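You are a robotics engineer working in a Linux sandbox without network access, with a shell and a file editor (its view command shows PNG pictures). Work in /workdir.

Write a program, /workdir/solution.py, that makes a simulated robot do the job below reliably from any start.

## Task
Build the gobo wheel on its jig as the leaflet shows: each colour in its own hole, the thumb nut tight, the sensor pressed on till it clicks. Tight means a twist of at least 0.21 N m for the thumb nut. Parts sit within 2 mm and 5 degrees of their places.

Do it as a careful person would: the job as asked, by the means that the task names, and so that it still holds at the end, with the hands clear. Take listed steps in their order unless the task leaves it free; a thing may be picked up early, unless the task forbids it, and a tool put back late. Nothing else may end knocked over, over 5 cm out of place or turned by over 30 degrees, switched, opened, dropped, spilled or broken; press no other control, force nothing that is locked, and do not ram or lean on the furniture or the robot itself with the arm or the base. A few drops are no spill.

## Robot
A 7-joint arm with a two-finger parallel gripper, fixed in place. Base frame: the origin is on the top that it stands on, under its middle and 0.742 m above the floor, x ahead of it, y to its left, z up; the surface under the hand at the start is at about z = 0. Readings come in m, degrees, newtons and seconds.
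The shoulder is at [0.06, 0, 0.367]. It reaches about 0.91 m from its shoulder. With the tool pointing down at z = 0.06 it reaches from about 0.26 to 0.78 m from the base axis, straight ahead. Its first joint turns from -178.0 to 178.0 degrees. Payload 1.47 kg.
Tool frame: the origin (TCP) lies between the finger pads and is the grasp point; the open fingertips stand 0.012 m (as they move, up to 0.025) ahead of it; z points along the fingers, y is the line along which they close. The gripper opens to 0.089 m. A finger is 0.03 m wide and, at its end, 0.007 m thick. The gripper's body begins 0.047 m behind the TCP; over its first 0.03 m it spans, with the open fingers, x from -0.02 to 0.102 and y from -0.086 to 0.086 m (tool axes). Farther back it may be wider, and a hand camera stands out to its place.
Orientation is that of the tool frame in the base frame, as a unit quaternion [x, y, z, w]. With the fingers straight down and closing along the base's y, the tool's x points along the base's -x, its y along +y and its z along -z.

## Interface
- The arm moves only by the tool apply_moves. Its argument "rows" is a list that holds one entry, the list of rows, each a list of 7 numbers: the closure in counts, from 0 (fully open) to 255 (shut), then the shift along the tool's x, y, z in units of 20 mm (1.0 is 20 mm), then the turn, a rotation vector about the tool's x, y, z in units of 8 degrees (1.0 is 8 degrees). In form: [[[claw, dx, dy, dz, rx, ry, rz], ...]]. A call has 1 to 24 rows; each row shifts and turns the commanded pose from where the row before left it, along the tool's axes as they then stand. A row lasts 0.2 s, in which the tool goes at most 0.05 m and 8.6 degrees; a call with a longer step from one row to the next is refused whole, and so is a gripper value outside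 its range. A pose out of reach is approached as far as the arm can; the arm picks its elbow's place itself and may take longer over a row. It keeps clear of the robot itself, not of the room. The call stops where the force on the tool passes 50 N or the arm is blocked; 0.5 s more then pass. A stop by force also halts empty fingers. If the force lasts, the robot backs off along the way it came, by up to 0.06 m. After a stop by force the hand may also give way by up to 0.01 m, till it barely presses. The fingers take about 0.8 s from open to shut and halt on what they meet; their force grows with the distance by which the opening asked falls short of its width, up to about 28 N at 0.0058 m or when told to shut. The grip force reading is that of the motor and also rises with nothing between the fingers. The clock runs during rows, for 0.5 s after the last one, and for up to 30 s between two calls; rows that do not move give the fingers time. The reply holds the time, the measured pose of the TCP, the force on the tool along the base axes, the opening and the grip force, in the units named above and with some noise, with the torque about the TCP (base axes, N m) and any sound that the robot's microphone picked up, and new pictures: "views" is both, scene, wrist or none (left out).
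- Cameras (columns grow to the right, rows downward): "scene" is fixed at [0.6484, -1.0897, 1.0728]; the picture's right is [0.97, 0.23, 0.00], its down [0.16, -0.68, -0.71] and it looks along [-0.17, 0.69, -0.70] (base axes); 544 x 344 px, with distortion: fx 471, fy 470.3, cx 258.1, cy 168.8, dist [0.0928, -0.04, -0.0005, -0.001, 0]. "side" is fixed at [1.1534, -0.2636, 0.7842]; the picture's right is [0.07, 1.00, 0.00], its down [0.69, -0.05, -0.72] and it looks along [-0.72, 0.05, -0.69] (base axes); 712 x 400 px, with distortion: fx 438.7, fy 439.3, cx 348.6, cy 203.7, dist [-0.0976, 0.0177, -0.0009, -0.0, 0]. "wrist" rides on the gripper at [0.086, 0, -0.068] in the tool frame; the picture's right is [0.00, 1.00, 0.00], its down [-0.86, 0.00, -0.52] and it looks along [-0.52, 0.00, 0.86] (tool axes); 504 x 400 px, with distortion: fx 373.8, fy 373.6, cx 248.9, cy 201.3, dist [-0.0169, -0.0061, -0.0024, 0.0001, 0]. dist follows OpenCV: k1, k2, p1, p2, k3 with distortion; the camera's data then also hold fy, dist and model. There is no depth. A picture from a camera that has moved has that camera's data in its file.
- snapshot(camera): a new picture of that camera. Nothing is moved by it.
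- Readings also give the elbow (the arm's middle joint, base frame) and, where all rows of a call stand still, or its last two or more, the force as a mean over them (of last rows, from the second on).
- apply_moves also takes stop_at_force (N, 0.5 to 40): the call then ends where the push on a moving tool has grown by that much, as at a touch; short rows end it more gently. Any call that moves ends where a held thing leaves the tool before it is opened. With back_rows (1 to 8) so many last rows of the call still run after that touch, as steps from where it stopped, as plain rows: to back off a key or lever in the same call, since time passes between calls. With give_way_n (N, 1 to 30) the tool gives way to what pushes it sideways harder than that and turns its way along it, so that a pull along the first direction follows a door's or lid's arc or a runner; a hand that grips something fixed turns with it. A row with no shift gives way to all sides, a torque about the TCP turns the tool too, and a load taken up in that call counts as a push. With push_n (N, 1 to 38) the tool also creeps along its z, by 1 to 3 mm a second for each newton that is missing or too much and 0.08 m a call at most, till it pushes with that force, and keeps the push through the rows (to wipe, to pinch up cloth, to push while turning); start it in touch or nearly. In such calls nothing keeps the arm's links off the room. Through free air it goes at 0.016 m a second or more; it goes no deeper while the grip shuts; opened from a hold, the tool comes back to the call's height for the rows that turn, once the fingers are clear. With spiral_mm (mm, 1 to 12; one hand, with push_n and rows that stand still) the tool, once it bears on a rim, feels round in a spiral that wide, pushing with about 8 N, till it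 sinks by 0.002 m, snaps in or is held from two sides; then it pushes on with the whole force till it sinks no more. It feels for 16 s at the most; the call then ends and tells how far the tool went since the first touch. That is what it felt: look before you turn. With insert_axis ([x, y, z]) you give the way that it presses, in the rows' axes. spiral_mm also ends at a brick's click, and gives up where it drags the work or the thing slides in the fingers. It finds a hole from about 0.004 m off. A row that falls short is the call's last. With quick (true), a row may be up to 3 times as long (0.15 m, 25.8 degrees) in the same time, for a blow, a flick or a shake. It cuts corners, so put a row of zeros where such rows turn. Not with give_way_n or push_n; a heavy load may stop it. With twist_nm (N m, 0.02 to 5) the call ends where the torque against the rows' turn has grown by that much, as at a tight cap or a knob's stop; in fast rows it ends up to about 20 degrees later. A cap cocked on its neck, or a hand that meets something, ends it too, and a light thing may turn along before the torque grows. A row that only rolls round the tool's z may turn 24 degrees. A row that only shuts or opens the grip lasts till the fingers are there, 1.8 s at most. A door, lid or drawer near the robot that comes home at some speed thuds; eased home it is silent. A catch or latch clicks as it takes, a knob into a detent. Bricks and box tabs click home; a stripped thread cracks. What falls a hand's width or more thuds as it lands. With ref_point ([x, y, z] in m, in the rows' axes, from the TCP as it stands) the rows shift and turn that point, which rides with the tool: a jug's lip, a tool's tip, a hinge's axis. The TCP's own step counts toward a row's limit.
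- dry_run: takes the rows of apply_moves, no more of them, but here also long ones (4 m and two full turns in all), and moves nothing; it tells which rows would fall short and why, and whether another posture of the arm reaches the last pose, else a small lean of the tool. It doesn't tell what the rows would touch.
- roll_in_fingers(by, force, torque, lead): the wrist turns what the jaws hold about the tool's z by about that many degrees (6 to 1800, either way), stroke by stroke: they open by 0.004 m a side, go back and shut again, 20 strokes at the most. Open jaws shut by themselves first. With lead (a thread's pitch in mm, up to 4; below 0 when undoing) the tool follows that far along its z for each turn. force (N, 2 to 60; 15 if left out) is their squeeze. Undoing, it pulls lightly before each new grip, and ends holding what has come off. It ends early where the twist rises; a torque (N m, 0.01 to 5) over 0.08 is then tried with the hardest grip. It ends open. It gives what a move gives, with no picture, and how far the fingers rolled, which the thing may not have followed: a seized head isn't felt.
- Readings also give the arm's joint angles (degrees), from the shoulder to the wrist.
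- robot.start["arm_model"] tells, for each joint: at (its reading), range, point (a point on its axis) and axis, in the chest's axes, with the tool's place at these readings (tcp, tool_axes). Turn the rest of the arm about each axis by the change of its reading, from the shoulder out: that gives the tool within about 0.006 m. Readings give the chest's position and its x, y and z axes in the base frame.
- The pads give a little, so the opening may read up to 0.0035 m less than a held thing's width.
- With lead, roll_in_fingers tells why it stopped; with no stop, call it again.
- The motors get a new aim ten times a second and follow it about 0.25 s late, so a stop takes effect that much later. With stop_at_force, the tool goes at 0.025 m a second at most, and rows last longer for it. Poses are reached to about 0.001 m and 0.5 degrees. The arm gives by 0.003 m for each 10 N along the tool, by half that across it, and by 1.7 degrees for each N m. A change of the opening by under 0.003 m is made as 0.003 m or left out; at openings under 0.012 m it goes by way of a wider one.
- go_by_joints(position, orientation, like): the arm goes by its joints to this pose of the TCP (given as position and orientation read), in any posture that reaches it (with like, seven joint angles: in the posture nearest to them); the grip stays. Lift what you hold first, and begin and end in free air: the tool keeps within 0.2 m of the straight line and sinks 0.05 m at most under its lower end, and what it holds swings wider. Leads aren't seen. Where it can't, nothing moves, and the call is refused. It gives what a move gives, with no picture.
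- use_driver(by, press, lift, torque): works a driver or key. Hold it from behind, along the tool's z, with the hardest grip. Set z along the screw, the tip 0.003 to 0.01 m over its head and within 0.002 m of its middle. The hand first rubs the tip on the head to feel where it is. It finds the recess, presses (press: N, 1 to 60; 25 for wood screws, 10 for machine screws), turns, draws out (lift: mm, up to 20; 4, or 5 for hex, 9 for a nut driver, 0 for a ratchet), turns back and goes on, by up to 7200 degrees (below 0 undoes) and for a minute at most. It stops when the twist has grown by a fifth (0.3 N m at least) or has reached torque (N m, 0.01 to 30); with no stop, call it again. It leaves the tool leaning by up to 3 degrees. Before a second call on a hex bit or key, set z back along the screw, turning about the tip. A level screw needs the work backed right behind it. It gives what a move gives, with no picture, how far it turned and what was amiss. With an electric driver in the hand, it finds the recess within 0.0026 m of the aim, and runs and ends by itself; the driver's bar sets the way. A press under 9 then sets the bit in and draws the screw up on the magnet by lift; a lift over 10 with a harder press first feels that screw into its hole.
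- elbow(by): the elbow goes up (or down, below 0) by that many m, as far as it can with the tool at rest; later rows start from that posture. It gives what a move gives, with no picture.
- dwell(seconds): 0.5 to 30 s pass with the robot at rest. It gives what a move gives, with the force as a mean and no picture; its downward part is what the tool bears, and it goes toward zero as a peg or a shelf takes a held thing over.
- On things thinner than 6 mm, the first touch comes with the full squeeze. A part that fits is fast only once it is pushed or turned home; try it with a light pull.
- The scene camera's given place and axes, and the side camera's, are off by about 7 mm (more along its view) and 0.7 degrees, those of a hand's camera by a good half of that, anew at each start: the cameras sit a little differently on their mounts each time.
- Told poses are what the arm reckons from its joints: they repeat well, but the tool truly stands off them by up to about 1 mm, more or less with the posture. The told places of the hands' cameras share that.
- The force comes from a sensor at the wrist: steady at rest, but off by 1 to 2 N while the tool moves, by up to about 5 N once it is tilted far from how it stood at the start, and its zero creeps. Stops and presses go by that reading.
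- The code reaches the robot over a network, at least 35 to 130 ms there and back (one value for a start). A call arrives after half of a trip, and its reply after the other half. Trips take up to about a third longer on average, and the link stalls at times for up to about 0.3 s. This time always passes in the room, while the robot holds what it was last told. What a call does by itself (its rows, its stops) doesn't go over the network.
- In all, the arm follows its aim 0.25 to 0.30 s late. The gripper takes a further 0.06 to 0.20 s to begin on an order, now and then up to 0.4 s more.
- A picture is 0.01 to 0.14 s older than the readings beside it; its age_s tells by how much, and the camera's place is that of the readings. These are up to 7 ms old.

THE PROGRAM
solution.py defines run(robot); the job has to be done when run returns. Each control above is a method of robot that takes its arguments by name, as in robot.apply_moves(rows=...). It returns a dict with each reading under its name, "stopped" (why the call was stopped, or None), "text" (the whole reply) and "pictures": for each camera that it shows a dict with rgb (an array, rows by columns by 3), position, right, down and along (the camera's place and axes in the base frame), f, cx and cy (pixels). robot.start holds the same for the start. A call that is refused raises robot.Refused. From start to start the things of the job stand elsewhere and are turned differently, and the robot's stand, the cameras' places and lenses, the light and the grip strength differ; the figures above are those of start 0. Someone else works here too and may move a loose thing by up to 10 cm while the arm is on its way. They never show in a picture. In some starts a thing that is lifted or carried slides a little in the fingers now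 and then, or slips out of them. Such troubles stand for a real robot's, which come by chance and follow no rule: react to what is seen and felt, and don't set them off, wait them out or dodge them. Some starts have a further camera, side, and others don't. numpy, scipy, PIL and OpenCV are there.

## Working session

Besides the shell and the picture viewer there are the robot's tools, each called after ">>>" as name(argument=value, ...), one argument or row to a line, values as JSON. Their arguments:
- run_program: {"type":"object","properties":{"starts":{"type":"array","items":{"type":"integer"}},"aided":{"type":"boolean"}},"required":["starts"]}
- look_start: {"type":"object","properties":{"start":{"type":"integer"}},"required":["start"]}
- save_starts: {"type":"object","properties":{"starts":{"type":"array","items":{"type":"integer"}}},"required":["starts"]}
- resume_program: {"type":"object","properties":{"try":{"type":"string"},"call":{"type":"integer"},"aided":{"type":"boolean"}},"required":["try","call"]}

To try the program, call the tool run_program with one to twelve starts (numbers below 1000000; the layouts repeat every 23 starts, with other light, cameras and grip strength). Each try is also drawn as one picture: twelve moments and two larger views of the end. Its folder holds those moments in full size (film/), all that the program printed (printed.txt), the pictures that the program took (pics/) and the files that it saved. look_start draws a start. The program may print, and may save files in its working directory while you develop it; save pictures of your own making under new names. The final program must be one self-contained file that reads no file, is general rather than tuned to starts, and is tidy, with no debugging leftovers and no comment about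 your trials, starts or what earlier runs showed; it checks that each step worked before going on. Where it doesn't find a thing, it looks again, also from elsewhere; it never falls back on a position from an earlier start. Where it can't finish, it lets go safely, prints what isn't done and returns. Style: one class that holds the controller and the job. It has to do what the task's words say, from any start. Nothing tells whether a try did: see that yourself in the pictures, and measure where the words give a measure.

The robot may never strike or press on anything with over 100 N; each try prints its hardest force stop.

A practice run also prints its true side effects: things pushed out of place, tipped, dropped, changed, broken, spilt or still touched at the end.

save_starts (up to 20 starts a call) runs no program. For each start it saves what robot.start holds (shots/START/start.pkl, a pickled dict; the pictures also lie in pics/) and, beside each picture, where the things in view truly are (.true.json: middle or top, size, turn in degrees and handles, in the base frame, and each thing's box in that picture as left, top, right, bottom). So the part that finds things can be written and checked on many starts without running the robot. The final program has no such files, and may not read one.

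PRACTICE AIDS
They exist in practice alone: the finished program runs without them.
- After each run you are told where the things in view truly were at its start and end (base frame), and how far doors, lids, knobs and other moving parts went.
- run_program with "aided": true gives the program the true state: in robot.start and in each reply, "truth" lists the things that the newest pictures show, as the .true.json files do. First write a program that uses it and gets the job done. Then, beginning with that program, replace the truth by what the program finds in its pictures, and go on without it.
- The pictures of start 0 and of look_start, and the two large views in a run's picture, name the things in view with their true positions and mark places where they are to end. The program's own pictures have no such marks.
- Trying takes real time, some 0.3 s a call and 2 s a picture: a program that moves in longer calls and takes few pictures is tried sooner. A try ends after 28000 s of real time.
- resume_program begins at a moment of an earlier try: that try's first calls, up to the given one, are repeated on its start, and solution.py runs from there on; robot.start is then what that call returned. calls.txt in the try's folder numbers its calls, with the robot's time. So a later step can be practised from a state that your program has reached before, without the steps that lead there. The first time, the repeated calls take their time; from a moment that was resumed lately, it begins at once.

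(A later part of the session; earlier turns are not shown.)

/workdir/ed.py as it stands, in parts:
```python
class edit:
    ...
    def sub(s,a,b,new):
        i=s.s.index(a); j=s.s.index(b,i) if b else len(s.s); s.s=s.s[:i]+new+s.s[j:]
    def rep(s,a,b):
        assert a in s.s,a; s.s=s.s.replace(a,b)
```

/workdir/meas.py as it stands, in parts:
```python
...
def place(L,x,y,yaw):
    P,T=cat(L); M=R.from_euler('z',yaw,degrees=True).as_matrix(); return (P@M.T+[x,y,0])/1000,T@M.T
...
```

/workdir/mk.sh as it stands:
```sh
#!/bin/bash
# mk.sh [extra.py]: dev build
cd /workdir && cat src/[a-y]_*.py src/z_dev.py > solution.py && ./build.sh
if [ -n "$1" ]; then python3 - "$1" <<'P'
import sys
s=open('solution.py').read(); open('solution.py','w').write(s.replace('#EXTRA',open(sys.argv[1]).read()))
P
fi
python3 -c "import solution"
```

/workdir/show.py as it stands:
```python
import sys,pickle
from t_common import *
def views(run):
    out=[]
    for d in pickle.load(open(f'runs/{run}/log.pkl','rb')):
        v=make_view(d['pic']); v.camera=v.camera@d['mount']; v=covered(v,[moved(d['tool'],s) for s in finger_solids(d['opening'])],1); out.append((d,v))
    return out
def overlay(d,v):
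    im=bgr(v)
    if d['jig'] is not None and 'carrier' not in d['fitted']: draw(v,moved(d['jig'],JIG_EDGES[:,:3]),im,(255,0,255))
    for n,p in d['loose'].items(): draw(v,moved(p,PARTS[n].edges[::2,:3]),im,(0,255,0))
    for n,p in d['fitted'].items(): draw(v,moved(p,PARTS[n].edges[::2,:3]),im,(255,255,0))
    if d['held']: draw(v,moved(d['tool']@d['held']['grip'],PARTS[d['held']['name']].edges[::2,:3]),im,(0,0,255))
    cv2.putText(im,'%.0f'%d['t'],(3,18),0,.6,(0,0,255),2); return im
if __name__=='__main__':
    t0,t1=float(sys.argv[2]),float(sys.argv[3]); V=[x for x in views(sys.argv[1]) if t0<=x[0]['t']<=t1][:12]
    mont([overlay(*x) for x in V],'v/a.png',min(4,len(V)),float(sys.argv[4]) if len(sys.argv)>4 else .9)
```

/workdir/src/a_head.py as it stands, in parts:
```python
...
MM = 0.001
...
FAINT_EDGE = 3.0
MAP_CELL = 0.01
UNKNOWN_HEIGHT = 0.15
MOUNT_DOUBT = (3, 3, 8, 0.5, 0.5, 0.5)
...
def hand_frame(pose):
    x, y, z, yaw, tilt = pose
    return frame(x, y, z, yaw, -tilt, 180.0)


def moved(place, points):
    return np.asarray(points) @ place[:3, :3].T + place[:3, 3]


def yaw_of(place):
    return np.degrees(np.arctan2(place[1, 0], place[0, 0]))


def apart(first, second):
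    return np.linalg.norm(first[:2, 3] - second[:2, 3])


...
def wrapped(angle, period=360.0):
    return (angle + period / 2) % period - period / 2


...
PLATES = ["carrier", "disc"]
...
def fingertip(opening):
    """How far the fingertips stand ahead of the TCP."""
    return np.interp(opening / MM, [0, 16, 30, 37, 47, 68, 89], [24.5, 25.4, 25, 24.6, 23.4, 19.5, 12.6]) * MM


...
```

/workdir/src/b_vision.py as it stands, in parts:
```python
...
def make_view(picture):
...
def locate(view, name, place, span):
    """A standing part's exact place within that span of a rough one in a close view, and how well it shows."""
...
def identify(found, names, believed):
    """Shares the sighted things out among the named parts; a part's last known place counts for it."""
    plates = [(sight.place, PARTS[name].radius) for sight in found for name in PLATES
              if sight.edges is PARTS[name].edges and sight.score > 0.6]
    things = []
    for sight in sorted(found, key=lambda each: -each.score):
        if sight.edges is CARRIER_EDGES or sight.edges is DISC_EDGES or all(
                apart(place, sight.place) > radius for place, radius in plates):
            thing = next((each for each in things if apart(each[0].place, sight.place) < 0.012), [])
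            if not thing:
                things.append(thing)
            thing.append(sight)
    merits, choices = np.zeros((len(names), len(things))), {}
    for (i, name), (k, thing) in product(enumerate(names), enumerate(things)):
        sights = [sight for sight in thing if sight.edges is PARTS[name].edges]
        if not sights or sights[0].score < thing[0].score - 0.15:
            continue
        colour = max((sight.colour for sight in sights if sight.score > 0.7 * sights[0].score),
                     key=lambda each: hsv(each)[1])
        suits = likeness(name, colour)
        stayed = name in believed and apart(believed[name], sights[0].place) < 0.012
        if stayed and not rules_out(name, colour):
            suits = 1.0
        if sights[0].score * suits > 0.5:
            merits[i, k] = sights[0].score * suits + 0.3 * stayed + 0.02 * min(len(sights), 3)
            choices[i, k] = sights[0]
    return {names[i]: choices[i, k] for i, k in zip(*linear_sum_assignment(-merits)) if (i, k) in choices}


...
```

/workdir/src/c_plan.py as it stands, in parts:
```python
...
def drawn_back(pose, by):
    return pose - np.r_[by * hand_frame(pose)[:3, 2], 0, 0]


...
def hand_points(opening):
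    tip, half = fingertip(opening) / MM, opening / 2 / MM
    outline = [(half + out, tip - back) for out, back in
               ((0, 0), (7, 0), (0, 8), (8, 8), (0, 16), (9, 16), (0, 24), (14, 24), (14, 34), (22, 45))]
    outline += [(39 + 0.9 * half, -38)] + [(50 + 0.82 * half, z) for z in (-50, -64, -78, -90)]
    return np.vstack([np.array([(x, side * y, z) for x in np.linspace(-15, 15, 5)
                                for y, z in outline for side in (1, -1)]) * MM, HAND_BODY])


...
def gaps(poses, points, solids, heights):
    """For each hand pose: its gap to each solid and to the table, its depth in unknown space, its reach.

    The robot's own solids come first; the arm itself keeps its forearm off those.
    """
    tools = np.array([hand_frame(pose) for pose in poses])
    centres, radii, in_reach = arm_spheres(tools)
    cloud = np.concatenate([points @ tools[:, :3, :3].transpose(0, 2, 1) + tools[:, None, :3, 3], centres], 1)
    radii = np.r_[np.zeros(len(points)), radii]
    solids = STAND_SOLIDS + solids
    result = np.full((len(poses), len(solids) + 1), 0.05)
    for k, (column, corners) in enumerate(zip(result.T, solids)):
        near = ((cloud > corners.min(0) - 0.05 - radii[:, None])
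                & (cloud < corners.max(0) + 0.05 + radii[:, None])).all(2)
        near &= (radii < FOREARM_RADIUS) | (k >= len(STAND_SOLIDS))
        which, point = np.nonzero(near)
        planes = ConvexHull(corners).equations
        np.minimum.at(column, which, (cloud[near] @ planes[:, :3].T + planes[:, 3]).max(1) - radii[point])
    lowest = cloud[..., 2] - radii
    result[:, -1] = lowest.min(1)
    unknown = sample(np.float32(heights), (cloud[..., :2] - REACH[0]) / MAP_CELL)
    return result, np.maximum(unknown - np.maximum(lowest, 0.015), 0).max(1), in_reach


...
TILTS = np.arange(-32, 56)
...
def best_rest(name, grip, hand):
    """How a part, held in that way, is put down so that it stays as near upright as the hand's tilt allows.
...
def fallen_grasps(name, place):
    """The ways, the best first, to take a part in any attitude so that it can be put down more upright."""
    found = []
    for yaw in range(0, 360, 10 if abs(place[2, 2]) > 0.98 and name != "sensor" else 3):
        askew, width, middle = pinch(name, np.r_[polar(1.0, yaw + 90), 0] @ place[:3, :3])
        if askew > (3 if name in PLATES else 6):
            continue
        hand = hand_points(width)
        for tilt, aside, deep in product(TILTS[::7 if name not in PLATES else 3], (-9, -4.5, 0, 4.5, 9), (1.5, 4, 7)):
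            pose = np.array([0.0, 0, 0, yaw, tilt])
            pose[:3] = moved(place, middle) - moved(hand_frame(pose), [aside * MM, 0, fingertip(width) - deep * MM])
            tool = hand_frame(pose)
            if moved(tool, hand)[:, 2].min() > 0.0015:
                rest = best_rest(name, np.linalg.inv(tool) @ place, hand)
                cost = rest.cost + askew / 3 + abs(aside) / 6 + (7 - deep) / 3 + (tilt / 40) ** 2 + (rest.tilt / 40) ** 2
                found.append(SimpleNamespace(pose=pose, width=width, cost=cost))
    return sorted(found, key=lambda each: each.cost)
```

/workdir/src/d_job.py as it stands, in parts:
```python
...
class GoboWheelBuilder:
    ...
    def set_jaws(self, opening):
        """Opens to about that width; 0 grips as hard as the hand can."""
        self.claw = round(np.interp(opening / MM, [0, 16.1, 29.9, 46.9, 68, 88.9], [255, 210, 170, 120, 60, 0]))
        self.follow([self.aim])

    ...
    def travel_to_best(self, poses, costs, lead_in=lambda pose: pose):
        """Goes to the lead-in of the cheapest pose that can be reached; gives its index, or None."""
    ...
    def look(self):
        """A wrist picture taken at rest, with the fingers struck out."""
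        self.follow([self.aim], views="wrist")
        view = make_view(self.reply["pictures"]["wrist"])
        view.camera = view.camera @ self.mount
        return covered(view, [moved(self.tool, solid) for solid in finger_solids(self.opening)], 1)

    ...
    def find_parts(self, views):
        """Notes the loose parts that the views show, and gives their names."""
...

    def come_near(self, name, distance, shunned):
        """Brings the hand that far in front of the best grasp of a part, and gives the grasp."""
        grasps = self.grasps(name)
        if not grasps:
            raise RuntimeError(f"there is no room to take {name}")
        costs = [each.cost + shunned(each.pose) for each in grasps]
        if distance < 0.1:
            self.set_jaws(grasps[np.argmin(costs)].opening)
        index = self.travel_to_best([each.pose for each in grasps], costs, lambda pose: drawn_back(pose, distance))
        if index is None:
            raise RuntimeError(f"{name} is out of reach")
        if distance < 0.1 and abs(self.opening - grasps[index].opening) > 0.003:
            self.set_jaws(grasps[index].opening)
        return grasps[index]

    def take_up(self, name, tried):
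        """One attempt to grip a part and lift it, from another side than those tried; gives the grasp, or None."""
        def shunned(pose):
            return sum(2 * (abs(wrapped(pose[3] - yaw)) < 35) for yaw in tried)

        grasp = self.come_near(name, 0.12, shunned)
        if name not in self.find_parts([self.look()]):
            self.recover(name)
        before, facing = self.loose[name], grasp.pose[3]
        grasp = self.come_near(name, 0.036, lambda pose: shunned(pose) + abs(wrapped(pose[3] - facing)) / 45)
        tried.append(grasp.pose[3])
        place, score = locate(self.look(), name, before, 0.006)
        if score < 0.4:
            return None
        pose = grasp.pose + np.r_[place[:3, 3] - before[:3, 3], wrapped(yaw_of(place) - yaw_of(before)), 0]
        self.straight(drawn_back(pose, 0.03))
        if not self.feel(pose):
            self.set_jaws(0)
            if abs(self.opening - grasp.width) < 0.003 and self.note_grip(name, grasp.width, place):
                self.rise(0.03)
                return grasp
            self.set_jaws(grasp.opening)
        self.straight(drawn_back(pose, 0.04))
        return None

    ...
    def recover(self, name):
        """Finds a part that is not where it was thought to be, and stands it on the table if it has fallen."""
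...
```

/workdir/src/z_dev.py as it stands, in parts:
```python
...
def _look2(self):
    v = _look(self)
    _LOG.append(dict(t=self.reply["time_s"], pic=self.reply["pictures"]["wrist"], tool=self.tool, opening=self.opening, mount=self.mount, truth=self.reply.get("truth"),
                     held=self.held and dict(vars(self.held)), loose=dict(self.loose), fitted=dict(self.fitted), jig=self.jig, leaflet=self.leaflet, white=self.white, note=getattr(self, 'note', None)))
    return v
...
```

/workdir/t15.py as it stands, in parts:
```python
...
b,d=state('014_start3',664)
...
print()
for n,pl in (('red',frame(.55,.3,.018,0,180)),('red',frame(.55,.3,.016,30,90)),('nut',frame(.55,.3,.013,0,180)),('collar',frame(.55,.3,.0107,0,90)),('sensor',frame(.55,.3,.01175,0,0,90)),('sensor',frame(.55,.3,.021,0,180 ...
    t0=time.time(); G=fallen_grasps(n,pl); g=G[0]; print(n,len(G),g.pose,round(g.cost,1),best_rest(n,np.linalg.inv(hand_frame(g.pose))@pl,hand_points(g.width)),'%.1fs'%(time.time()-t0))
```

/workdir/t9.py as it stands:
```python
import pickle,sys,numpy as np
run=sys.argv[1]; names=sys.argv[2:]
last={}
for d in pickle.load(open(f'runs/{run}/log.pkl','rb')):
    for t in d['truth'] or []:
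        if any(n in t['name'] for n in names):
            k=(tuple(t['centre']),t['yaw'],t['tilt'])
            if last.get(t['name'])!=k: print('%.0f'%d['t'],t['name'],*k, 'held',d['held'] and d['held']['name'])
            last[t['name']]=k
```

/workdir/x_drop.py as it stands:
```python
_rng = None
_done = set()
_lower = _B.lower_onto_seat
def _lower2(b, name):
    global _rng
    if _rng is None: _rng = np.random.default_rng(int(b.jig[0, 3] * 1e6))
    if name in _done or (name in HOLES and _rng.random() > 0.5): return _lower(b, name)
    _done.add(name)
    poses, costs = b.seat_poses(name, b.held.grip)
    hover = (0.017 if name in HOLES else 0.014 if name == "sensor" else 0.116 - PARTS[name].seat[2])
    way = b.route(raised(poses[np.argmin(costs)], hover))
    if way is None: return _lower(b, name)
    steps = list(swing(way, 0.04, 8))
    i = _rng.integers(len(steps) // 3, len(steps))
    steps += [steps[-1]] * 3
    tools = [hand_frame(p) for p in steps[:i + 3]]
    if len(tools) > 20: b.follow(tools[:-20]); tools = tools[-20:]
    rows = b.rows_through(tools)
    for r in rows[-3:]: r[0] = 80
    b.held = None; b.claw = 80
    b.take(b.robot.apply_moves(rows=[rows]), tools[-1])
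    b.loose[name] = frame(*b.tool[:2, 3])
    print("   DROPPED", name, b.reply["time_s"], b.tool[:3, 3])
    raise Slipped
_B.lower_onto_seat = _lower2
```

```bash
cd /workdir && python3 - <<'P'
from ed import *
with edit('c_plan.py') as e:
    e.rep('''(14, 34), (22, 45))]''','''(14, 34), (22, 45), (29, 53))]''')
    e.rep('''    The robot's own solids come first; the arm itself keeps its forearm off those.
''','''    The robot's own solids come first; the arm itself keeps its forearm off those.
    Thin plates are thickened downward, so that they can't pass between the hand's points.
''')
    e.rep('''        near = ((cloud > corners''','''        corners = np.vstack([corners, corners - [0, 0, max(0.014 - np.ptp(corners[:, 2]), 0)]])
        near = ((cloud > corners''')
    e.sub('        hand = hand_points(width)\n',None,'''        hand, uphill = hand_points(width), place[:3, 2] * place[2, 2] * MM
        for tilt, aside, (deep, up) in product(TILTS[::3 if name in PLATES else 7], (-11, -6, 0, 6, 11),
                                               ((7, 0), (4, 0), (2, 0), (2, 1.2), (2, 2.5))):
            pose = np.array([0.0, 0, 0, yaw, tilt])
            pad = moved(hand_frame(pose), [aside * MM, 0, fingertip(width) - deep * MM])
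            pose[:3] = moved(place, middle) + up * uphill - pad
            tool = hand_frame(pose)
            if moved(tool, hand)[:, 2].min() > 0.0015:
                rest = best_rest(name, np.linalg.inv(tool) @ place, hand)
                cost = askew / 3 + abs(aside) / 6 + (7 - deep + up) / 3 + (tilt / 40) ** 2 + (rest.tilt / 40) ** 2
                found.append(SimpleNamespace(pose=pose, width=width, cost=cost + rest.cost))
    return sorted(found, key=lambda each: each.cost)
''')
with edit('b_vision.py') as e:
    e.rep('''        stayed = name in believed and apart(believed[name], sights[0].place) < 0.012
''','''        shift = apart(believed[name], sights[0].place) if name in believed else FARTHEST_SHIFT
        stayed = shift < 0.012
''')
    e.rep("        if sights[0].score * suits > 0.5:","        if sights[0].score * suits > 0.5 and shift <= FARTHEST_SHIFT:")
with edit('a_head.py') as e:
    e.rep("MAP_CELL = 0.01\n","FARTHEST_SHIFT = 0.12\nMAP_CELL = 0.01\n")
with edit('d_job.py') as e:
    e.sub('    def come_near','        place, score = locate(self.look(), name, before','''    def come_near(self, name, distance, shunned):
        """Brings the hand that far in front of the best grasp of a part; gives the grasp, or None."""
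        grasps = self.grasps(name)
        costs = [each.cost + shunned(each.pose) for each in grasps]
        if grasps and distance < 0.1:
            self.set_jaws(grasps[np.argmin(costs)].opening)
        index = self.travel_to_best([each.pose for each in grasps], costs, lambda pose: drawn_back(pose, distance))
        if index is None:
            return None
        if distance < 0.1 and abs(self.opening - grasps[index].opening) > 0.003:
            self.set_jaws(grasps[index].opening)
        return grasps[index]

    def take_up(self, name, tried):
        """One attempt to grip a part and lift it, from another side than those tried; gives the grasp, or None."""
        def shunned(pose):
            return sum(2 * (abs(wrapped(pose[3] - yaw)) < 35) for yaw in tried)

        if not self.come_near(name, 0.12, shunned) or name not in self.find_parts([self.look()]):
            self.recover(name)
        before, facing = self.loose[name], yaw_of(self.aim)
        grasp = self.come_near(name, 0.036, lambda pose: shunned(pose) + abs(wrapped(pose[3] - facing)) / 45)
        if not grasp:
            raise RuntimeError(f"the hand can't get at {name}")
        tried.append(grasp.pose[3])
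''')
with edit('z_dev.py') as e:
    e.rep('pic=self.reply["pictures"]["wrist"],','pic={**self.reply["pictures"]["wrist"], "rgb": cv2.imencode(".jpg", np.uint8(self.reply["pictures"]["wrist"]["rgb"]), [cv2.IMWRITE_JPEG_QUALITY, 95, cv2.IMWRITE_JPEG_SAMPLING_FACTOR, cv2.IMWRITE_JPEG_SAMPLING_FACTOR_444])[1]},')
s=open('show.py').read().replace("v=make_view(d['pic'])","d['pic']['rgb']=cv2.imdecode(d['pic']['rgb'],1); v=make_view(d['pic'])"); open('show.py','w').write(s)
s=open('t15.py').read(); open('t15.py','w').write("from t_common import *\n"+s[s.index("for n,pl in"):])
P
./mk.sh x_drop.py && python3 t15.py | sed 's/np.float64//g; s/np.int64//g' | cut -c1-170
```

```text
red 3348 [ 0.539  0.3    0.029  0.    52.   ] 26.8 namespace(tilt=(-32), height=(0.030118595628113014), upright=np.False_, cost=(21.0)) 0.9s
red 2457 [  0.575   0.314   0.029 210.     52.   ] 4.3 namespace(tilt=(-32), height=(0.031047034389073), upright=np.True_, cost=(1.0000000000000142)) 0.4s
nut 2556 [ 0.539  0.3    0.029  0.    52.   ] 27.6 namespace(tilt=(-29), height=(0.030193482205026698), upright=np.False_, cost=(21.5)) 0.8s
collar 1552 [ 0.54  0.3   0.03  0.   52.  ] 11.0 namespace(tilt=(-24), height=(0.030164157256794215), upright=np.True_, cost=(6.26185083891391)) 0.3s
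sensor 1512 [ 0.544  0.279  0.031 90.    52.   ] 8.8 namespace(tilt=(-24), height=(0.029845721411558796), upright=np.True_, cost=(4.067241395982214)) 0.2s
sensor 3445 [  0.556   0.289   0.032 270.    -32.   ] 25.1 namespace(tilt=(46), height=(0.029085105691307494), upright=np.False_, cost=(22.164732506844906)) 0.5s
carrier 4380 [  0.553   0.3     0.039 180.      4.   ] 0.0 namespace(tilt=(-5), height=(0.027341757304381133), upright=np.True_, cost=(0.0)) 0.6s
```

>>> run_program(
  starts=[0,2,12,13],
  aided=true,
)

```text
start 0: the program ran to its end; ended at 968 s after 448 calls; force stops 0; side effects: none; picture: runs/015_start0/film.png
truly, at the start (base frame, m): gobo carrier middle [0.268, 0.029, 0.008], turned -31.0 degrees; red gobo middle [0.485, -0.337, 0.009], turned -42.0 degrees; white gobo middle [0.421, -0.245, 0.009], turned 4.0 degrees; green gobo middle [0.706, -0.456, 0.009], turned 45.0 degrees; orange gobo middle [0.456, 0.021, 0.009], turned 86.0 degrees; purple gobo middle [0.513, -0.185, 0.009], turned 138.0 degrees; yellow gobo middle [0.528, -0.386, 0.009], turned 161.0 degrees; blue gobo middle [0.603, -0.249, 0.009], turned 101.0 degrees; pink gobo middle [0.581, -0.054, 0.009], turned 133.0 degrees; retaining disc middle [0.334, 0.28, 0.007], turned -65.0 degrees; nylon collar middle [0.462, 0.169, 0.005], turned 64.0 degrees; thumb nut middle [0.652, -0.044, 0.007], turned 11.0 degrees; index sensor middle [0.606, -0.127, 0.011], turned 77.0 degrees; leaflet middle [0.716, 0.114, 0.133], turned -49.0 degrees
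truly, at the end (base frame, m): gobo carrier middle [0.405, -0.096, 0.066], turned -55.0 degrees; red gobo middle [0.485, -0.337, 0.009], turned -42.0 degrees; white gobo middle [0.404, -0.154, 0.071], turned -98.0 degrees; green gobo middle [0.429, -0.045, 0.065], turned 97.0 degrees; orange gobo middle [0.391, -0.043, 0.065], turned -3.0 degrees; purple gobo middle [0.513, -0.185, 0.009], turned 138.0 degrees; yellow gobo middle [0.528, -0.386, 0.009], turned 161.0 degrees; blue gobo middle [0.603, -0.249, 0.009], turned 101.0 degrees; pink gobo middle [0.581, -0.054, 0.009], turned 133.0 degrees; retaining disc middle [0.334, 0.28, 0.007], turned -65.0 degrees; nylon collar middle [0.462, 0.169, 0.005], turned 64.0 degrees; thumb nut middle [0.652, -0.044, 0.007], turned 11.0 degrees; index sensor middle [0.606, -0.127, 0.011], turned 77.0 degrees; leaflet middle [0.716, 0.114, 0.133], turned -49.0 degrees; truss clamp middle [0.376, 0.585, 0.015], turned -20.0 degrees
Stopped: there is no room to take white where it has fallen. Not done: white, red, pink, blue, yellow, purple, disc, collar, nut, sensor.

start 2: the program ran to its end; ended at 1986 s after 1007 calls; force stops 0; side effects: none; picture: runs/015_start2/film.png
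truly, at the start (base frame, m): gobo carrier middle [0.248, 0.094, 0.008], turned -14.0 degrees; red gobo middle [0.628, -0.236, 0.009], turned -180.0 degrees; white gobo middle [0.8, -0.259, 0.009], turned 1.0 degrees; green gobo middle [0.643, -0.174, 0.009], turned -33.0 degrees; orange gobo middle [0.655, -0.376, 0.009], turned 156.0 degrees; purple gobo middle [0.78, -0.347, 0.009], turned -14.0 degrees; yellow gobo middle [0.594, -0.12, 0.009], turned 163.0 degrees; blue gobo middle [0.576, -0.052, 0.009], turned 26.0 degrees; pink gobo middle [0.424, 0.067, 0.009], turned 14.0 degrees; retaining disc middle [0.469, 0.163, 0.007], turned -47.0 degrees; nylon collar middle [0.358, 0.272, 0.005], turned 13.0 degrees; thumb nut middle [0.454, -0.227, 0.007], turned -100.0 degrees; index sensor middle [0.517, 0.059, 0.011], turned -60.0 degrees; leaflet middle [0.609, 0.301, 0.133], turned -40.0 degrees
truly, at the end (base frame, m): gobo carrier middle [0.43, -0.061, 0.066], turned -40.0 degrees; red gobo middle [0.486, -0.06, 0.065], turned 24.0 degrees; white gobo middle [0.472, -0.025, 0.065], turned 18.0 degrees; green gobo middle [0.44, -0.006, 0.065], turned -10.0 degrees; orange gobo middle [0.403, -0.012, 0.065], turned 0.0 degrees; purple gobo middle [0.378, -0.041, 0.065], turned 71.0 degrees; yellow gobo middle [0.378, -0.08, 0.065], turned 112.0 degrees; blue gobo middle [0.402, -0.108, 0.065], turned -140.0 degrees; pink gobo middle [0.439, -0.116, 0.065], turned -168.0 degrees; retaining disc middle [0.429, -0.06, 0.081], turned -99.0 degrees; nylon collar middle [0.43, -0.06, 0.092], turned -109.0 degrees; thumb nut middle [0.43, -0.06, 0.104], turned -13.0 degrees; index sensor middle [0.496, -0.118, 0.073], turned -41.0 degrees; leaflet middle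 [0.609, 0.301, 0.133], turned -40.0 degrees
LOST blue 1037.8 [0.5097, -0.3438, 0.0607]
The gobo wheel is built.

start 12: the program ran to its end; ended at 825 s after 500 calls; force stops 0; side effects: none; picture: runs/015_start12/film.png
truly, at the start (base frame, m): gobo carrier middle [0.337, 0.055, 0.008], turned -39.0 degrees; red gobo middle [0.517, -0.276, 0.009], turned -25.0 degrees; white gobo middle [0.756, -0.215, 0.009], turned -142.0 degrees; green gobo middle [0.66, -0.21, 0.009], turned -85.0 degrees; orange gobo middle [0.528, 0.108, 0.009], turned -133.0 degrees; purple gobo middle [0.759, -0.307, 0.009], turned 165.0 degrees; yellow gobo middle [0.591, -0.331, 0.009], turned 169.0 degrees; blue gobo middle [0.722, -0.37, 0.009], turned -148.0 degrees; pink gobo middle [0.66, -0.438, 0.009], turned 26.0 degrees; retaining disc middle [0.432, 0.243, 0.007], turned -64.0 degrees; nylon collar middle [0.683, 0.062, 0.005], turned -121.0 degrees; thumb nut middle [0.642, -0.05, 0.007], turned 104.0 degrees; index sensor middle [0.664, -0.346, 0.011], turned -28.0 degrees
truly, at the end (base frame, m): gobo carrier middle [0.47, -0.086, 0.066], turned -44.0 degrees; red gobo middle [0.526, -0.091, 0.065], turned -75.0 degrees; white gobo middle [0.516, -0.054, 0.065], turned -140.0 degrees; green gobo middle [0.484, -0.033, 0.065], turned -65.0 degrees; orange gobo middle [0.446, -0.037, 0.065], turned 154.0 degrees; purple gobo middle [0.759, -0.307, 0.009], turned 165.0 degrees; yellow gobo middle [0.415, -0.103, 0.068], turned 136.0 degrees; blue gobo middle [0.439, -0.132, 0.065], turned -18.0 degrees; pink gobo middle [0.476, -0.142, 0.065], turned -19.0 degrees; retaining disc middle [0.432, 0.243, 0.007], turned -64.0 degrees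; nylon collar middle [0.683, 0.062, 0.005], turned -121.0 degrees; thumb nut middle [0.642, -0.05, 0.007], turned 104.0 degrees; index sensor middle [0.664, -0.346, 0.011], turned -28.0 degrees
Stopped: there is no room to take yellow where it has fallen. Not done: yellow, purple, disc, collar, nut, sensor.

start 13: the program ran to its end; ended at 1699 s after 903 calls; force stops 0; side effects: none; picture: runs/015_start13/film.png
truly, at the start (base frame, m): gobo carrier middle [0.593, -0.384, 0.008], turned 164.0 degrees; red gobo middle [0.457, 0.114, 0.009], turned -2.0 degrees; white gobo middle [0.216, -0.162, 0.009], turned 175.0 degrees; green gobo middle [0.323, 0.163, 0.009], turned 129.0 degrees; orange gobo middle [0.312, -0.268, 0.009], turned 117.0 degrees; purple gobo middle [0.151, -0.135, 0.009], turned -145.0 degrees; yellow gobo middle [0.342, 0.057, 0.009], turned 0.0 degrees; blue gobo middle [0.373, -0.293, 0.009], turned 157.0 degrees; pink gobo middle [0.28, -0.209, 0.009], turned 169.0 degrees; retaining disc middle [0.41, -0.462, 0.007], turned -57.0 degrees; nylon collar middle [0.536, -0.169, 0.005], turned -80.0 degrees; thumb nut middle [0.43, -0.034, 0.007], turned 89.0 degrees; index sensor middle [0.285, -0.388, 0.011], turned 8.0 degrees
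truly, at the end (base frame, m): gobo carrier middle [0.456, -0.25, 0.066], turned 130.0 degrees; red gobo middle [0.402, -0.24, 0.065], turned 172.0 degrees; white gobo middle [0.408, -0.277, 0.065], turned 173.0 degrees; green gobo middle [0.437, -0.302, 0.065], turned 52.0 degrees; orange gobo middle [0.476, -0.302, 0.065], turned 117.0 degrees; purple gobo middle [0.505, -0.278, 0.065], turned 123.0 degrees; yellow gobo middle [0.511, -0.24, 0.065], turned -74.0 degrees; blue gobo middle [0.492, -0.207, 0.065], turned -84.0 degrees; pink gobo middle [0.456, -0.194, 0.065], turned 128.0 degrees; retaining disc middle [0.457, -0.25, 0.081], turned -52.0 degrees; nylon collar middle [0.457, -0.249, 0.092], turned -40.0 degrees; thumb nut middle [0.457, -0.249, 0.104], turned 81.0 degrees; index sensor middle [0.536, -0.059, 0.011], turned -97.0 degrees
Stopped: sensor could not be fitted. Not done: sensor.
```

```bash
cd /workdir
cat > tr.sh <<'E'
#!/bin/bash
# tr.sh run t0 t1 [pattern to drop]
awk -v a=$2 -v b=$3 '{ if ($1+0>0) t=$1+0; if (t>=a && t<=b) print }' runs/$1/trace.txt | grep -v "${4:- travel }" | sed 's/ cpu0\.[0-9]//; s/{name=[a-z]* //' | cut -c1-${W:-170}
E
chmod +x tr.sh; for s in 0 12; do echo == $s; grep "DROPPED\|fallen\|recover" runs/015_start$s/trace.txt | cut -c1-150; done
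```

```text
== 0
   DROPPED carrier 130.7 [ 0.3693 -0.1556  0.1464]
   fallen carrier 3 30 <310.1 -214.7 4.2 y-0.0 t2.7> 0.90 <319.9 -212.0 22.5 y-154.3 t17.1> 0.28 <301.6 -210.2 3.2 y154.3 t14.9> 0.09 cpu23
   fallen carrier 3 15 <309.9 -214.6 4.6 y-0.0 t2.9> 0.87 <317.6 -209.5 12.4 y-51.4 t6.4> 0.19 <318.3 -215.3 6.4 y180.0 t34.7> 0.05 cpu4
 225.0 take_fallen carrier [(308.1 -215.7 38.1 y30.0 t4.0 tw71)] -> True  cpu20.3
   fallen carrier 3 30 <260.5 -279.9 0.7 y51.3 t0.5> 0.90 <349.8 -168.9 9.5 y42.4 t46.9> 0.21 <341.4 -159.5 10.1 y42.4 t46.9> 0.18 cpu17
   fallen carrier 3 15 <260.4 -279.9 0.4 y0.0 t0.3> 0.85 <252.8 -274.5 -2.7 y138.4 t15.6> 0.05 <252.8 -285.4 -0.5 y-138.5 t12.2> 0.04 cpu4
 287.1 recover carrier -> None  cpu77.5
   DROPPED white 421.7 [ 0.4571 -0.0947  0.1308]
   fallen white 3 30 <606.4 58.5 10.0 y32.7 t60.3> 0.32 <464.4 -66.4 13.9 y-153.6 t92.5> 0.27 <483.9 -73.1 25.4 y-166.0 t89.4> 0.26 cpu16
   fallen white 3 15 <618.1 70.3 13.7 y34.8 t52.4> 0.23 <615.5 56.7 23.8 y-137.9 t93.3> 0.19 <628.1 58.9 23.5 y31.3 t130.0> 0.19 cpu4
   fallen white 3 15 <482.4 -63.8 23.1 y-155.5 t89.8> 0.28 <468.5 -76.8 23.1 y-135.0 t104.8> 0.24 <474.0 -49.7 24.0 y-152.6 t88.6> 0.18 cpu3
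   fallen white 11 30 <258.2 -527.2 15.0 y26.8 t87.8> 0.59 <407.5 -676.6 17.8 y39.5 t91.0> 0.57 <420.2 -693.8 18.7 y37.9 t91.4> 0.47 cpu48
   fallen white 3 15 <263.0 -506.3 19.7 y44.7 t104.1> 0.33 <272.2 -517.5 20.1 y44.6 t104.5> 0.32 <280.5 -507.7 20.3 y37.9 t99.2> 0.29 cpu4
   fallen white 3 15 <389.1 -695.2 9.6 y34.4 t58.9> 0.25 <400.0 -687.2 22.3 y42.8 t121.3> 0.23 <396.9 -683.3 10.7 y34.3 t59.5> 0.22 cpu4
   fallen white 3 15 <356.3 629.4 13.0 y-86.0 t65.5> 0.23 <359.8 618.1 10.5 y-85.7 t60.2> 0.20 <375.5 602.6 21.1 y-111.5 t122.1> 0.15 cpu4
   fallen white 3 15 cpu0
   fallen white 11 30 <115.3 550.0 7.2 y-52.8 t90.8> 0.27 <-6.6 448.7 2.5 y163.3 t89.2> 0.23 <-36.6 446.4 25.1 y127.0 t91.9> 0.23 cpu48
   fallen white 3 15 <110.9 559.8 18.7 y-45.0 t106.2> 0.19 <94.1 566.1 15.8 y123.4 t91.7> 0.14 <122.8 548.1 13.6 y-50.3 t96.3> 0.10 cpu4
   fallen white 3 15 <-16.1 463.1 15.4 y133.6 t93.2> 0.18 <-16.1 439.8 12.4 y129.5 t87.3> 0.13 <-25.9 472.8 10.1 y-44.5 t77.7> 0.12 cpu4
   fallen white 3 15 <-15.3 440.1 21.8 y-45.5 t109.1> 0.26 <-34.2 424.3 21.7 y-45.5 t109.1> 0.26 <-27.5 430.0 22.1 y-45.5 t109.2> 0.26 cpu4
   fallen white 3 15 <26.3 500.2 14.9 y-49.0 t89.2> 0.19 <49.1 495.8 12.8 y-50.4 t90.8> 0.14 <42.8 505.7 16.2 y-44.6 t101.1> 0.13 cpu4
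   fallen white 11 30 <561.5 250.0 12.5 y-39.9 t91.6> 0.65 <362.9 -622.4 15.2 y40.1 t91.5> 0.64 <554.1 240.6 7.0 y-40.4 t91.8> 0.61 cpu48
   fallen white 3 15 <571.3 258.9 25.4 y-43.4 t128.3> 0.45 <560.4 269.7 14.3 y-51.5 t56.0> 0.30 <550.0 245.4 19.7 y-45.0 t106.8> 0.28 cpu3
Stopped: there is no room to take white where it has fallen. Not done: white, red, pink, blue, yellow, purple, disc, collar, nut, sensor.
== 12
   DROPPED carrier 100.4 [ 0.4325 -0.0282  0.1466]
   fallen carrier 3 30 <376.5 29.3 5.1 y0.0 t3.2> 0.88 <380.5 38.0 12.0 y102.8 t14.8> 0.13 <371.7 39.9 11.5 y-63.5 t45.3> 0.09 cpu20
   fallen carrier 3 15 <376.6 29.5 5.6 y0.1 t3.7> 0.83 <372.0 20.8 5.5 y-138.5 t11.3> 0.14 <383.3 21.5 4.3 y-55.4 t9.1> 0.10 cpu5
 186.5 take_fallen carrier [(374.9 31.0 39.1 y320.0 t4.0 tw-46)] -> True  cpu13.0
   fallen carrier 3 30 <278.9 -220.0 0.2 y-0.0 t0.1> 0.90 <425.1 -164.3 9.2 y42.2 t47.4> 0.26 <431.0 -170.5 10.1 y42.2 t47.4> 0.24 cpu16
   fallen carrier 3 15 <278.8 -220.2 0.4 y-0.0 t0.1> 0.83 <270.4 -225.8 0.6 y-138.5 t11.9> 0.11 <285.9 -228.0 0.7 y-55.4 t12.8> 0.08 cpu4
 251.7 recover carrier -> None  cpu67.7
   DROPPED orange 306.3 [0.4838 0.0178 0.1154]
   fallen orange 3 30 <510.6 66.6 0.1 y-0.0 t1.1> 0.94 <509.9 58.8 23.7 y-83.8 t136.5> 0.65 <510.0 65.9 24.2 y180.0 t176.7> 0.62 cpu8
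   fallen orange 3 15 <510.5 66.4 1.4 y0.0 t1.0> 0.91 <515.9 66.4 24.4 y-0.0 t151.3> 0.68 <505.8 64.0 24.5 y-150.0 t150.5> 0.66 cpu4
 350.5 recover orange -> None  cpu15.0
   DROPPED blue 586.7 [ 0.4376 -0.132   0.1045]
   fallen blue 3 30 <429.5 -217.4 -0.3 y-0.0 t2.6> 0.83 <429.7 -217.4 15.5 y179.9 t172.9> 0.64 <432.7 -213.3 12.6 y49.3 t141.8> 0.43 cpu10
   fallen blue 3 15 <430.0 -217.0 17.2 y180.0 t179.3> 0.79 <429.4 -217.0 -3.9 y-0.0 t2.4> 0.39 <439.7 -218.9 7.7 y180.0 t27.6> 0.32 cpu4
 654.6 take_fallen blue [(418.7 -217.1 29.1 y0.0 t52.0 tw31)] -> True  cpu1.5
   fallen blue 3 30 <418.9 -274.2 0.1 y0.0 t2.6> 0.94 <419.8 -274.4 24.4 y-180.0 t178.2> 0.63 <415.6 -281.0 11.6 y65.0 t56.5> 0.49 cpu8
   fallen blue 3 15 <419.8 -274.2 0.9 y-0.0 t1.7> 0.89 <421.1 -269.6 23.7 y60.1 t151.4> 0.64 <422.9 -278.4 23.9 y-60.0 t151.5> 0.64 cpu4
 710.6 recover blue -> None  cpu34.4
   DROPPED yellow 762.6 [ 0.414  -0.1022  0.1054]
   fallen yellow 3 30 <413.0 -100.3 56.7 y0.1 t13.1> 0.82 <415.9 -101.3 72.9 y-179.8 t168.4> 0.73 <406.4 -113.4 58.9 y32.9 t58.0> 0.56 cpu10
   fallen yellow 3 15 <410.8 -105.1 61.6 y30.0 t28.3> 0.90 <419.7 -98.9 83.1 y25.3 t155.1> 0.75 <412.9 -104.5 74.5 y-128.5 t164.5> 0.65 cpu4
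Stopped: there is no room to take yellow where it has fallen. Not done: yellow, purple, disc, collar, nut, sensor.
```

```bash
cd /workdir && python3 t9.py 015_start0 white | tail -2; python3 show.py 015_start0 421 440 1; grep "DROPPED\|fallen\|recover\|LOST" runs/015_start2/trace.txt | sed 's/> \(0\.[0-9]*\) <[^>]*t\([0-9]*\)\.[0-9]> \(-\?0\.[0-9]*\).*/> \1 (t\2 \3)/' | cut -c1-110; ./tr.sh 015_start13 1600 1700 " travel \|find_parts\|WAY" | tail -32
```

```text
418 white gobo (0.421, -0.245, 0.009) 3.0 0 held None
426 white gobo (0.404, -0.154, 0.071) -98.0 72 held None
   DROPPED carrier 129.2 [ 0.4283 -0.0607  0.1485]
   fallen carrier 3 30 <432.3 87.2 15.9 y51.4 t9.3> 0.87 (t15 0.21)
   fallen carrier 3 15 <432.6 87.3 16.2 y51.4 t9.6> 0.85 (t5 0.21)
 207.8 take_fallen carrier [(436.7 92.2 50.5 y50.0 t-11.0 tw36)] -> True  cpu5.5
   fallen carrier 3 30 <220.7 361.5 0.5 y154.3 t0.1> 0.92 (t46 0.11)
   fallen carrier 3 15 <220.9 361.3 0.6 y0.0 t0.1> 0.92 (t10 0.16)
 264.4 recover carrier -> None  cpu59.5
   DROPPED orange 321.5 [ 0.4028 -0.0107  0.1044]
   fallen orange 3 30 <380.4 -78.4 60.2 y0.6 t18.5> 0.95 (t173 0.77)
   fallen orange 3 15 <380.9 -78.3 61.0 y154.0 t20.4> 0.90 (t162 0.75)
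 384.1 take_fallen orange [(375.7 -77.6 93.1 y351.0 t3.0 tw5)] -> True  cpu3.5
   fallen orange 3 30 <319.0 -180.1 0.2 y0.0 t1.8> 0.95 (t179 0.64)
   fallen orange 3 15 <319.5 -180.5 1.0 y0.0 t0.8> 0.93 (t154 0.66)
 436.3 recover orange -> None  cpu36.4
   DROPPED red 557.7 [ 0.4849 -0.0649  0.1067]
   fallen red 3 30 <500.6 -79.8 62.2 y-0.0 t1.5> 0.92 (t149 0.60)
   fallen red 3 15 <501.5 -79.2 63.0 y-0.0 t1.5> 0.90 (t154 0.64)
 620.8 take_fallen red [(501.1 -80.4 92.9 y70.0 t3.0 tw80)] -> True  cpu6.9
   fallen red 3 30 <618.8 39.4 0.5 y-0.0 t0.2> 0.94 (t164 0.84)
   fallen red 3 15 <619.0 39.5 0.8 y0.0 t0.3> 0.92 (t151 0.65)
 670.0 recover red -> None  cpu40.0
   DROPPED pink 722.8 [ 0.4363 -0.1164  0.1341]
   fallen pink 3 30 <435.2 -116.5 56.5 y0.0 t1.1> 0.94 (t163 0.76)
   fallen pink 3 15 <435.3 -116.5 56.9 y0.0 t0.4> 0.93 (t178 0.80)
 796.5 take_fallen pink [(434.5 -115.5 94.3 y310.0 t3.0 tw-33)] -> True  cpu15.6
   fallen pink 3 30 <338.9 -200.6 0.3 y0.0 t2.2> 0.94 (t178 0.64)
   fallen pink 3 15 <339.4 -200.9 0.9 y-0.0 t0.5> 0.92 (t149 0.63)
 847.4 recover pink -> None  cpu47.8
   DROPPED blue 898.0 [ 0.3987 -0.1075  0.16  ]
   fallen blue 3 30 <458.4 -76.4 84.9 y-120.7 t149.9> 0.78 (t29 0.68)
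   fallen blue 3 15 <458.5 -76.7 85.4 y-150.0 t149.9> 0.68 (t31 0.55)
 965.3 take_fallen blue [(471.8 -70.8 97.6 y24.0 t-25.0 tw34)] -> True  cpu6.3
   fallen blue 3 30 <473.3 -314.4 16.1 y-31.0 t88.1> 0.55 (t67 0.53)
   fallen blue 3 15 <473.1 -314.2 16.7 y140.1 t90.1> 0.59 (t88 0.42)
LOST blue 1037.8 [0.5097, -0.3438, 0.0607]
   fallen blue 3 30 <484.2 -322.8 17.2 y147.2 t91.8> 0.63 (t114 0.36)
   fallen blue 3 15 <484.5 -322.7 17.4 y141.3 t90.1> 0.57 (t74 0.29)
1096.0 take_fallen blue [(495.1 -331.7 31.2 y321.0 t-32.0 tw-2) (504.1 -338.3 31.1 y321.0 t-25.0 tw-2)] -> Tru
   fallen blue 3 30 <499.9 -359.0 0.4 y0.0 t1.1> 0.92 (t179 0.60)
   fallen blue 3 15 <500.6 -358.9 1.1 y-0.0 t1.3> 0.89 (t149 0.62)
1149.0 recover blue -> None  cpu75.4
   DROPPED disc 1280.3 [0.4711 0.065  0.1454]
   fallen disc 3 30 <475.1 156.6 0.9 y-0.0 t0.5> 0.78 (t49 0.49)
   fallen disc 3 15 <475.4 156.8 0.5 y0.0 t0.0> 0.75 (t19 0.06)
1326.1 recover disc -> None  cpu20.1
   DROPPED collar 1384.2 [ 0.4353 -0.0276  0.1364]
   fallen collar 3 30 <444.2 51.7 11.2 y179.9 t174.9> 0.87 (t5 0.87)
   fallen collar 3 15 <444.7 51.5 0.3 y-59.9 t0.4> 0.92 (t179 0.92)
1422.9 recover collar -> None  cpu12.7
   DROPPED nut 1469.3 [ 0.4287 -0.0599  0.1449]
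   fallen nut 3 30 <441.4 -92.0 77.9 y-0.0 t2.3> 0.79 (t147 0.63)
   fallen nut 3 15 <441.9 -92.3 78.2 y60.1 t0.4> 0.74 (t40 0.41)
1538.2 take_fallen nut [(442.5 -93.7 110.4 y290.0 t-4.0 tw-56)] -> True  cpu10.9
   fallen nut 3 30 <340.2 -199.5 0.3 y-179.6 t1.5> 0.93 (t176 0.63)
   fallen nut 3 15 <340.8 -199.9 0.9 y0.0 t0.3> 0.76 (t167 0.37)
1585.2 recover nut -> None  cpu38.4
   DROPPED sensor 1797.6 [ 0.5014 -0.1217  0.1131]
   fallen sensor 3 30 <500.2 -122.3 63.9 y-38.0 t1.1> 0.58 (t86 0.46)
   fallen sensor 3 15 <500.3 -122.2 64.4 y-38.9 t0.4> 0.57 (t85 0.38)
1863.4 take_fallen sensor [(501.5 -123.1 96.0 y321.0 t-4.0 tw-23)] -> True  cpu2.2
   fallen sensor 3 30 <544.0 -301.4 1.2 y-33.6 t10.8> 0.52 (t85 0.48)
   fallen sensor 3 15 <541.0 -298.8 1.1 y-31.6 t0.4> 0.64 (t179 0.40)
1914.3 recover sensor -> None  cpu37.4
   locate sensor [-0.287   3.9746] 0.2 0.51
1614.4 note_grip sensor 0.0195 <536.2 -64.1 0.0 y-97.1 t0.0> -> True width=0.0195 grip=<-1.3 -4.1 38.1 y90.2 t179.9> seen=<-0.4 -4.2 36.7 y90.6 t179.1>} o20.0
1615.6 take_up sensor [-7.1378] -> {pose=(535.9 -63.8 37.8 y-7.1 t0.0 tw0) width=0.0195 opening=0.0355 direct=True cost=0.7846} 
1621.1 check_grip view -> False width=0.0195 grip=<-3.5 -3.9 53.4 y91.0 t149.9> seen=<-2.0 -4.0 52.6 y91.1 t149.1>} o20.0
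1621.1 lower_onto_seat sensor -> False 
1630.2 feel (516.0 -60.8 36.1 y-7.1 t30.0 tw0) 4 -> True (516.1 -61.2 38.8 y-7.4 t29.9 tw0) F[-0.5, 1.2, 1.1] o20.0 foot-71.2
1632.5 let_go -> <540.1 -60.1 -9.2 y-98.1 t1.0> 
1632.5 set_aside -> None 
1632.5 fit_part sensor -> None  cpu1.5
   locate sensor [ 0.701  -0.1984] 1.7 0.72
1643.3 feel (536.3 -63.2 37.8 y-7.5 t0.0 tw0) -> False (535.8 -63.1 37.0 y-7.5 t0.2 tw0) F[0.3, 1.2, 0.5] o34.8
   locate sensor [0.2225 3.9715] 0.2 0.53
1645.3 note_grip sensor 0.0195 <536.3 -63.2 0.0 y-97.5 t0.0> -> True width=0.0195 grip=<0.1 -3.8 37.0 y89.8 t179.7> seen=<0.7 -4.3 35.7 y89.8 t178.6>} o20.0
1646.5 take_up sensor [-9.1429] -> {pose=(535.6 -63.0 37.8 y-9.1 t0.0 tw-2) width=0.0195 opening=0.0355 direct=True cost=0.7848} 
1652.1 check_grip view -> False width=0.0195 grip=<0.1 -4.4 49.9 y92.5 t150.4> seen=<1.4 -4.8 49.1 y92.2 t149.5>} o20.0
1652.1 lower_onto_seat sensor -> False 
1661.1 feel (515.3 -60.7 32.3 y-7.1 t29.0 tw0) 4 -> True (515.8 -61.1 37.9 y-7.1 t28.9 tw1) F[-0.9, 1.1, 1.3] o20.0 foot-67.8
1663.7 let_go -> <540.4 -59.7 -5.8 y-97.9 t3.8> 
1663.7 set_aside -> None 
1663.7 fit_part sensor -> None  cpu1.6
   locate sensor [ 0.7807 -0.0764] 1.1 0.71
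1674.2 feel (535.3 -62.9 37.8 y-7.2 t0.0 tw0) -> False (535.5 -63.3 37.6 y-7.5 t0.3 tw0) F[0.4, 1.5, 0.6] o34.8
   locate sensor [0.1867 3.4775] 0.3 0.58
1676.5 note_grip sensor 0.0195 <535.3 -62.9 0.0 y-97.2 t0.0> -> True width=0.0195 grip=<-0.5 -3.7 37.3 y89.7 t180.0> seen=<0.3 -3.8 35.9 y89.9 t179.0>} o20.0
1677.7 take_up sensor [-8.3094] -> {pose=(534.5 -62.8 37.8 y-8.3 t0.0 tw-1) width=0.0195 opening=0.0355 direct=True cost=0.7846} 
1683.6 check_grip view -> False width=0.0195 grip=<0.5 -4.6 48.6 y91.4 t150.5> seen=<1.9 -4.6 47.8 y91.5 t149.5>} o20.0
1683.6 lower_onto_seat sensor -> False 
1692.7 feel (515.6 -61.0 30.8 y-7.1 t29.0 tw1) 4 -> True (515.1 -62.3 38.0 y-6.9 t29.1 tw1) F[-0.6, 0.9, 1.3] o20.0 foot-66.2
1695.0 let_go -> <539.6 -60.9 -4.2 y-97.1 t2.5> 
1695.0 set_aside -> None 
1695.0 fit_part sensor -> None  cpu1.6
Stopped: sensor could not be fitted. Not done: sensor.
```

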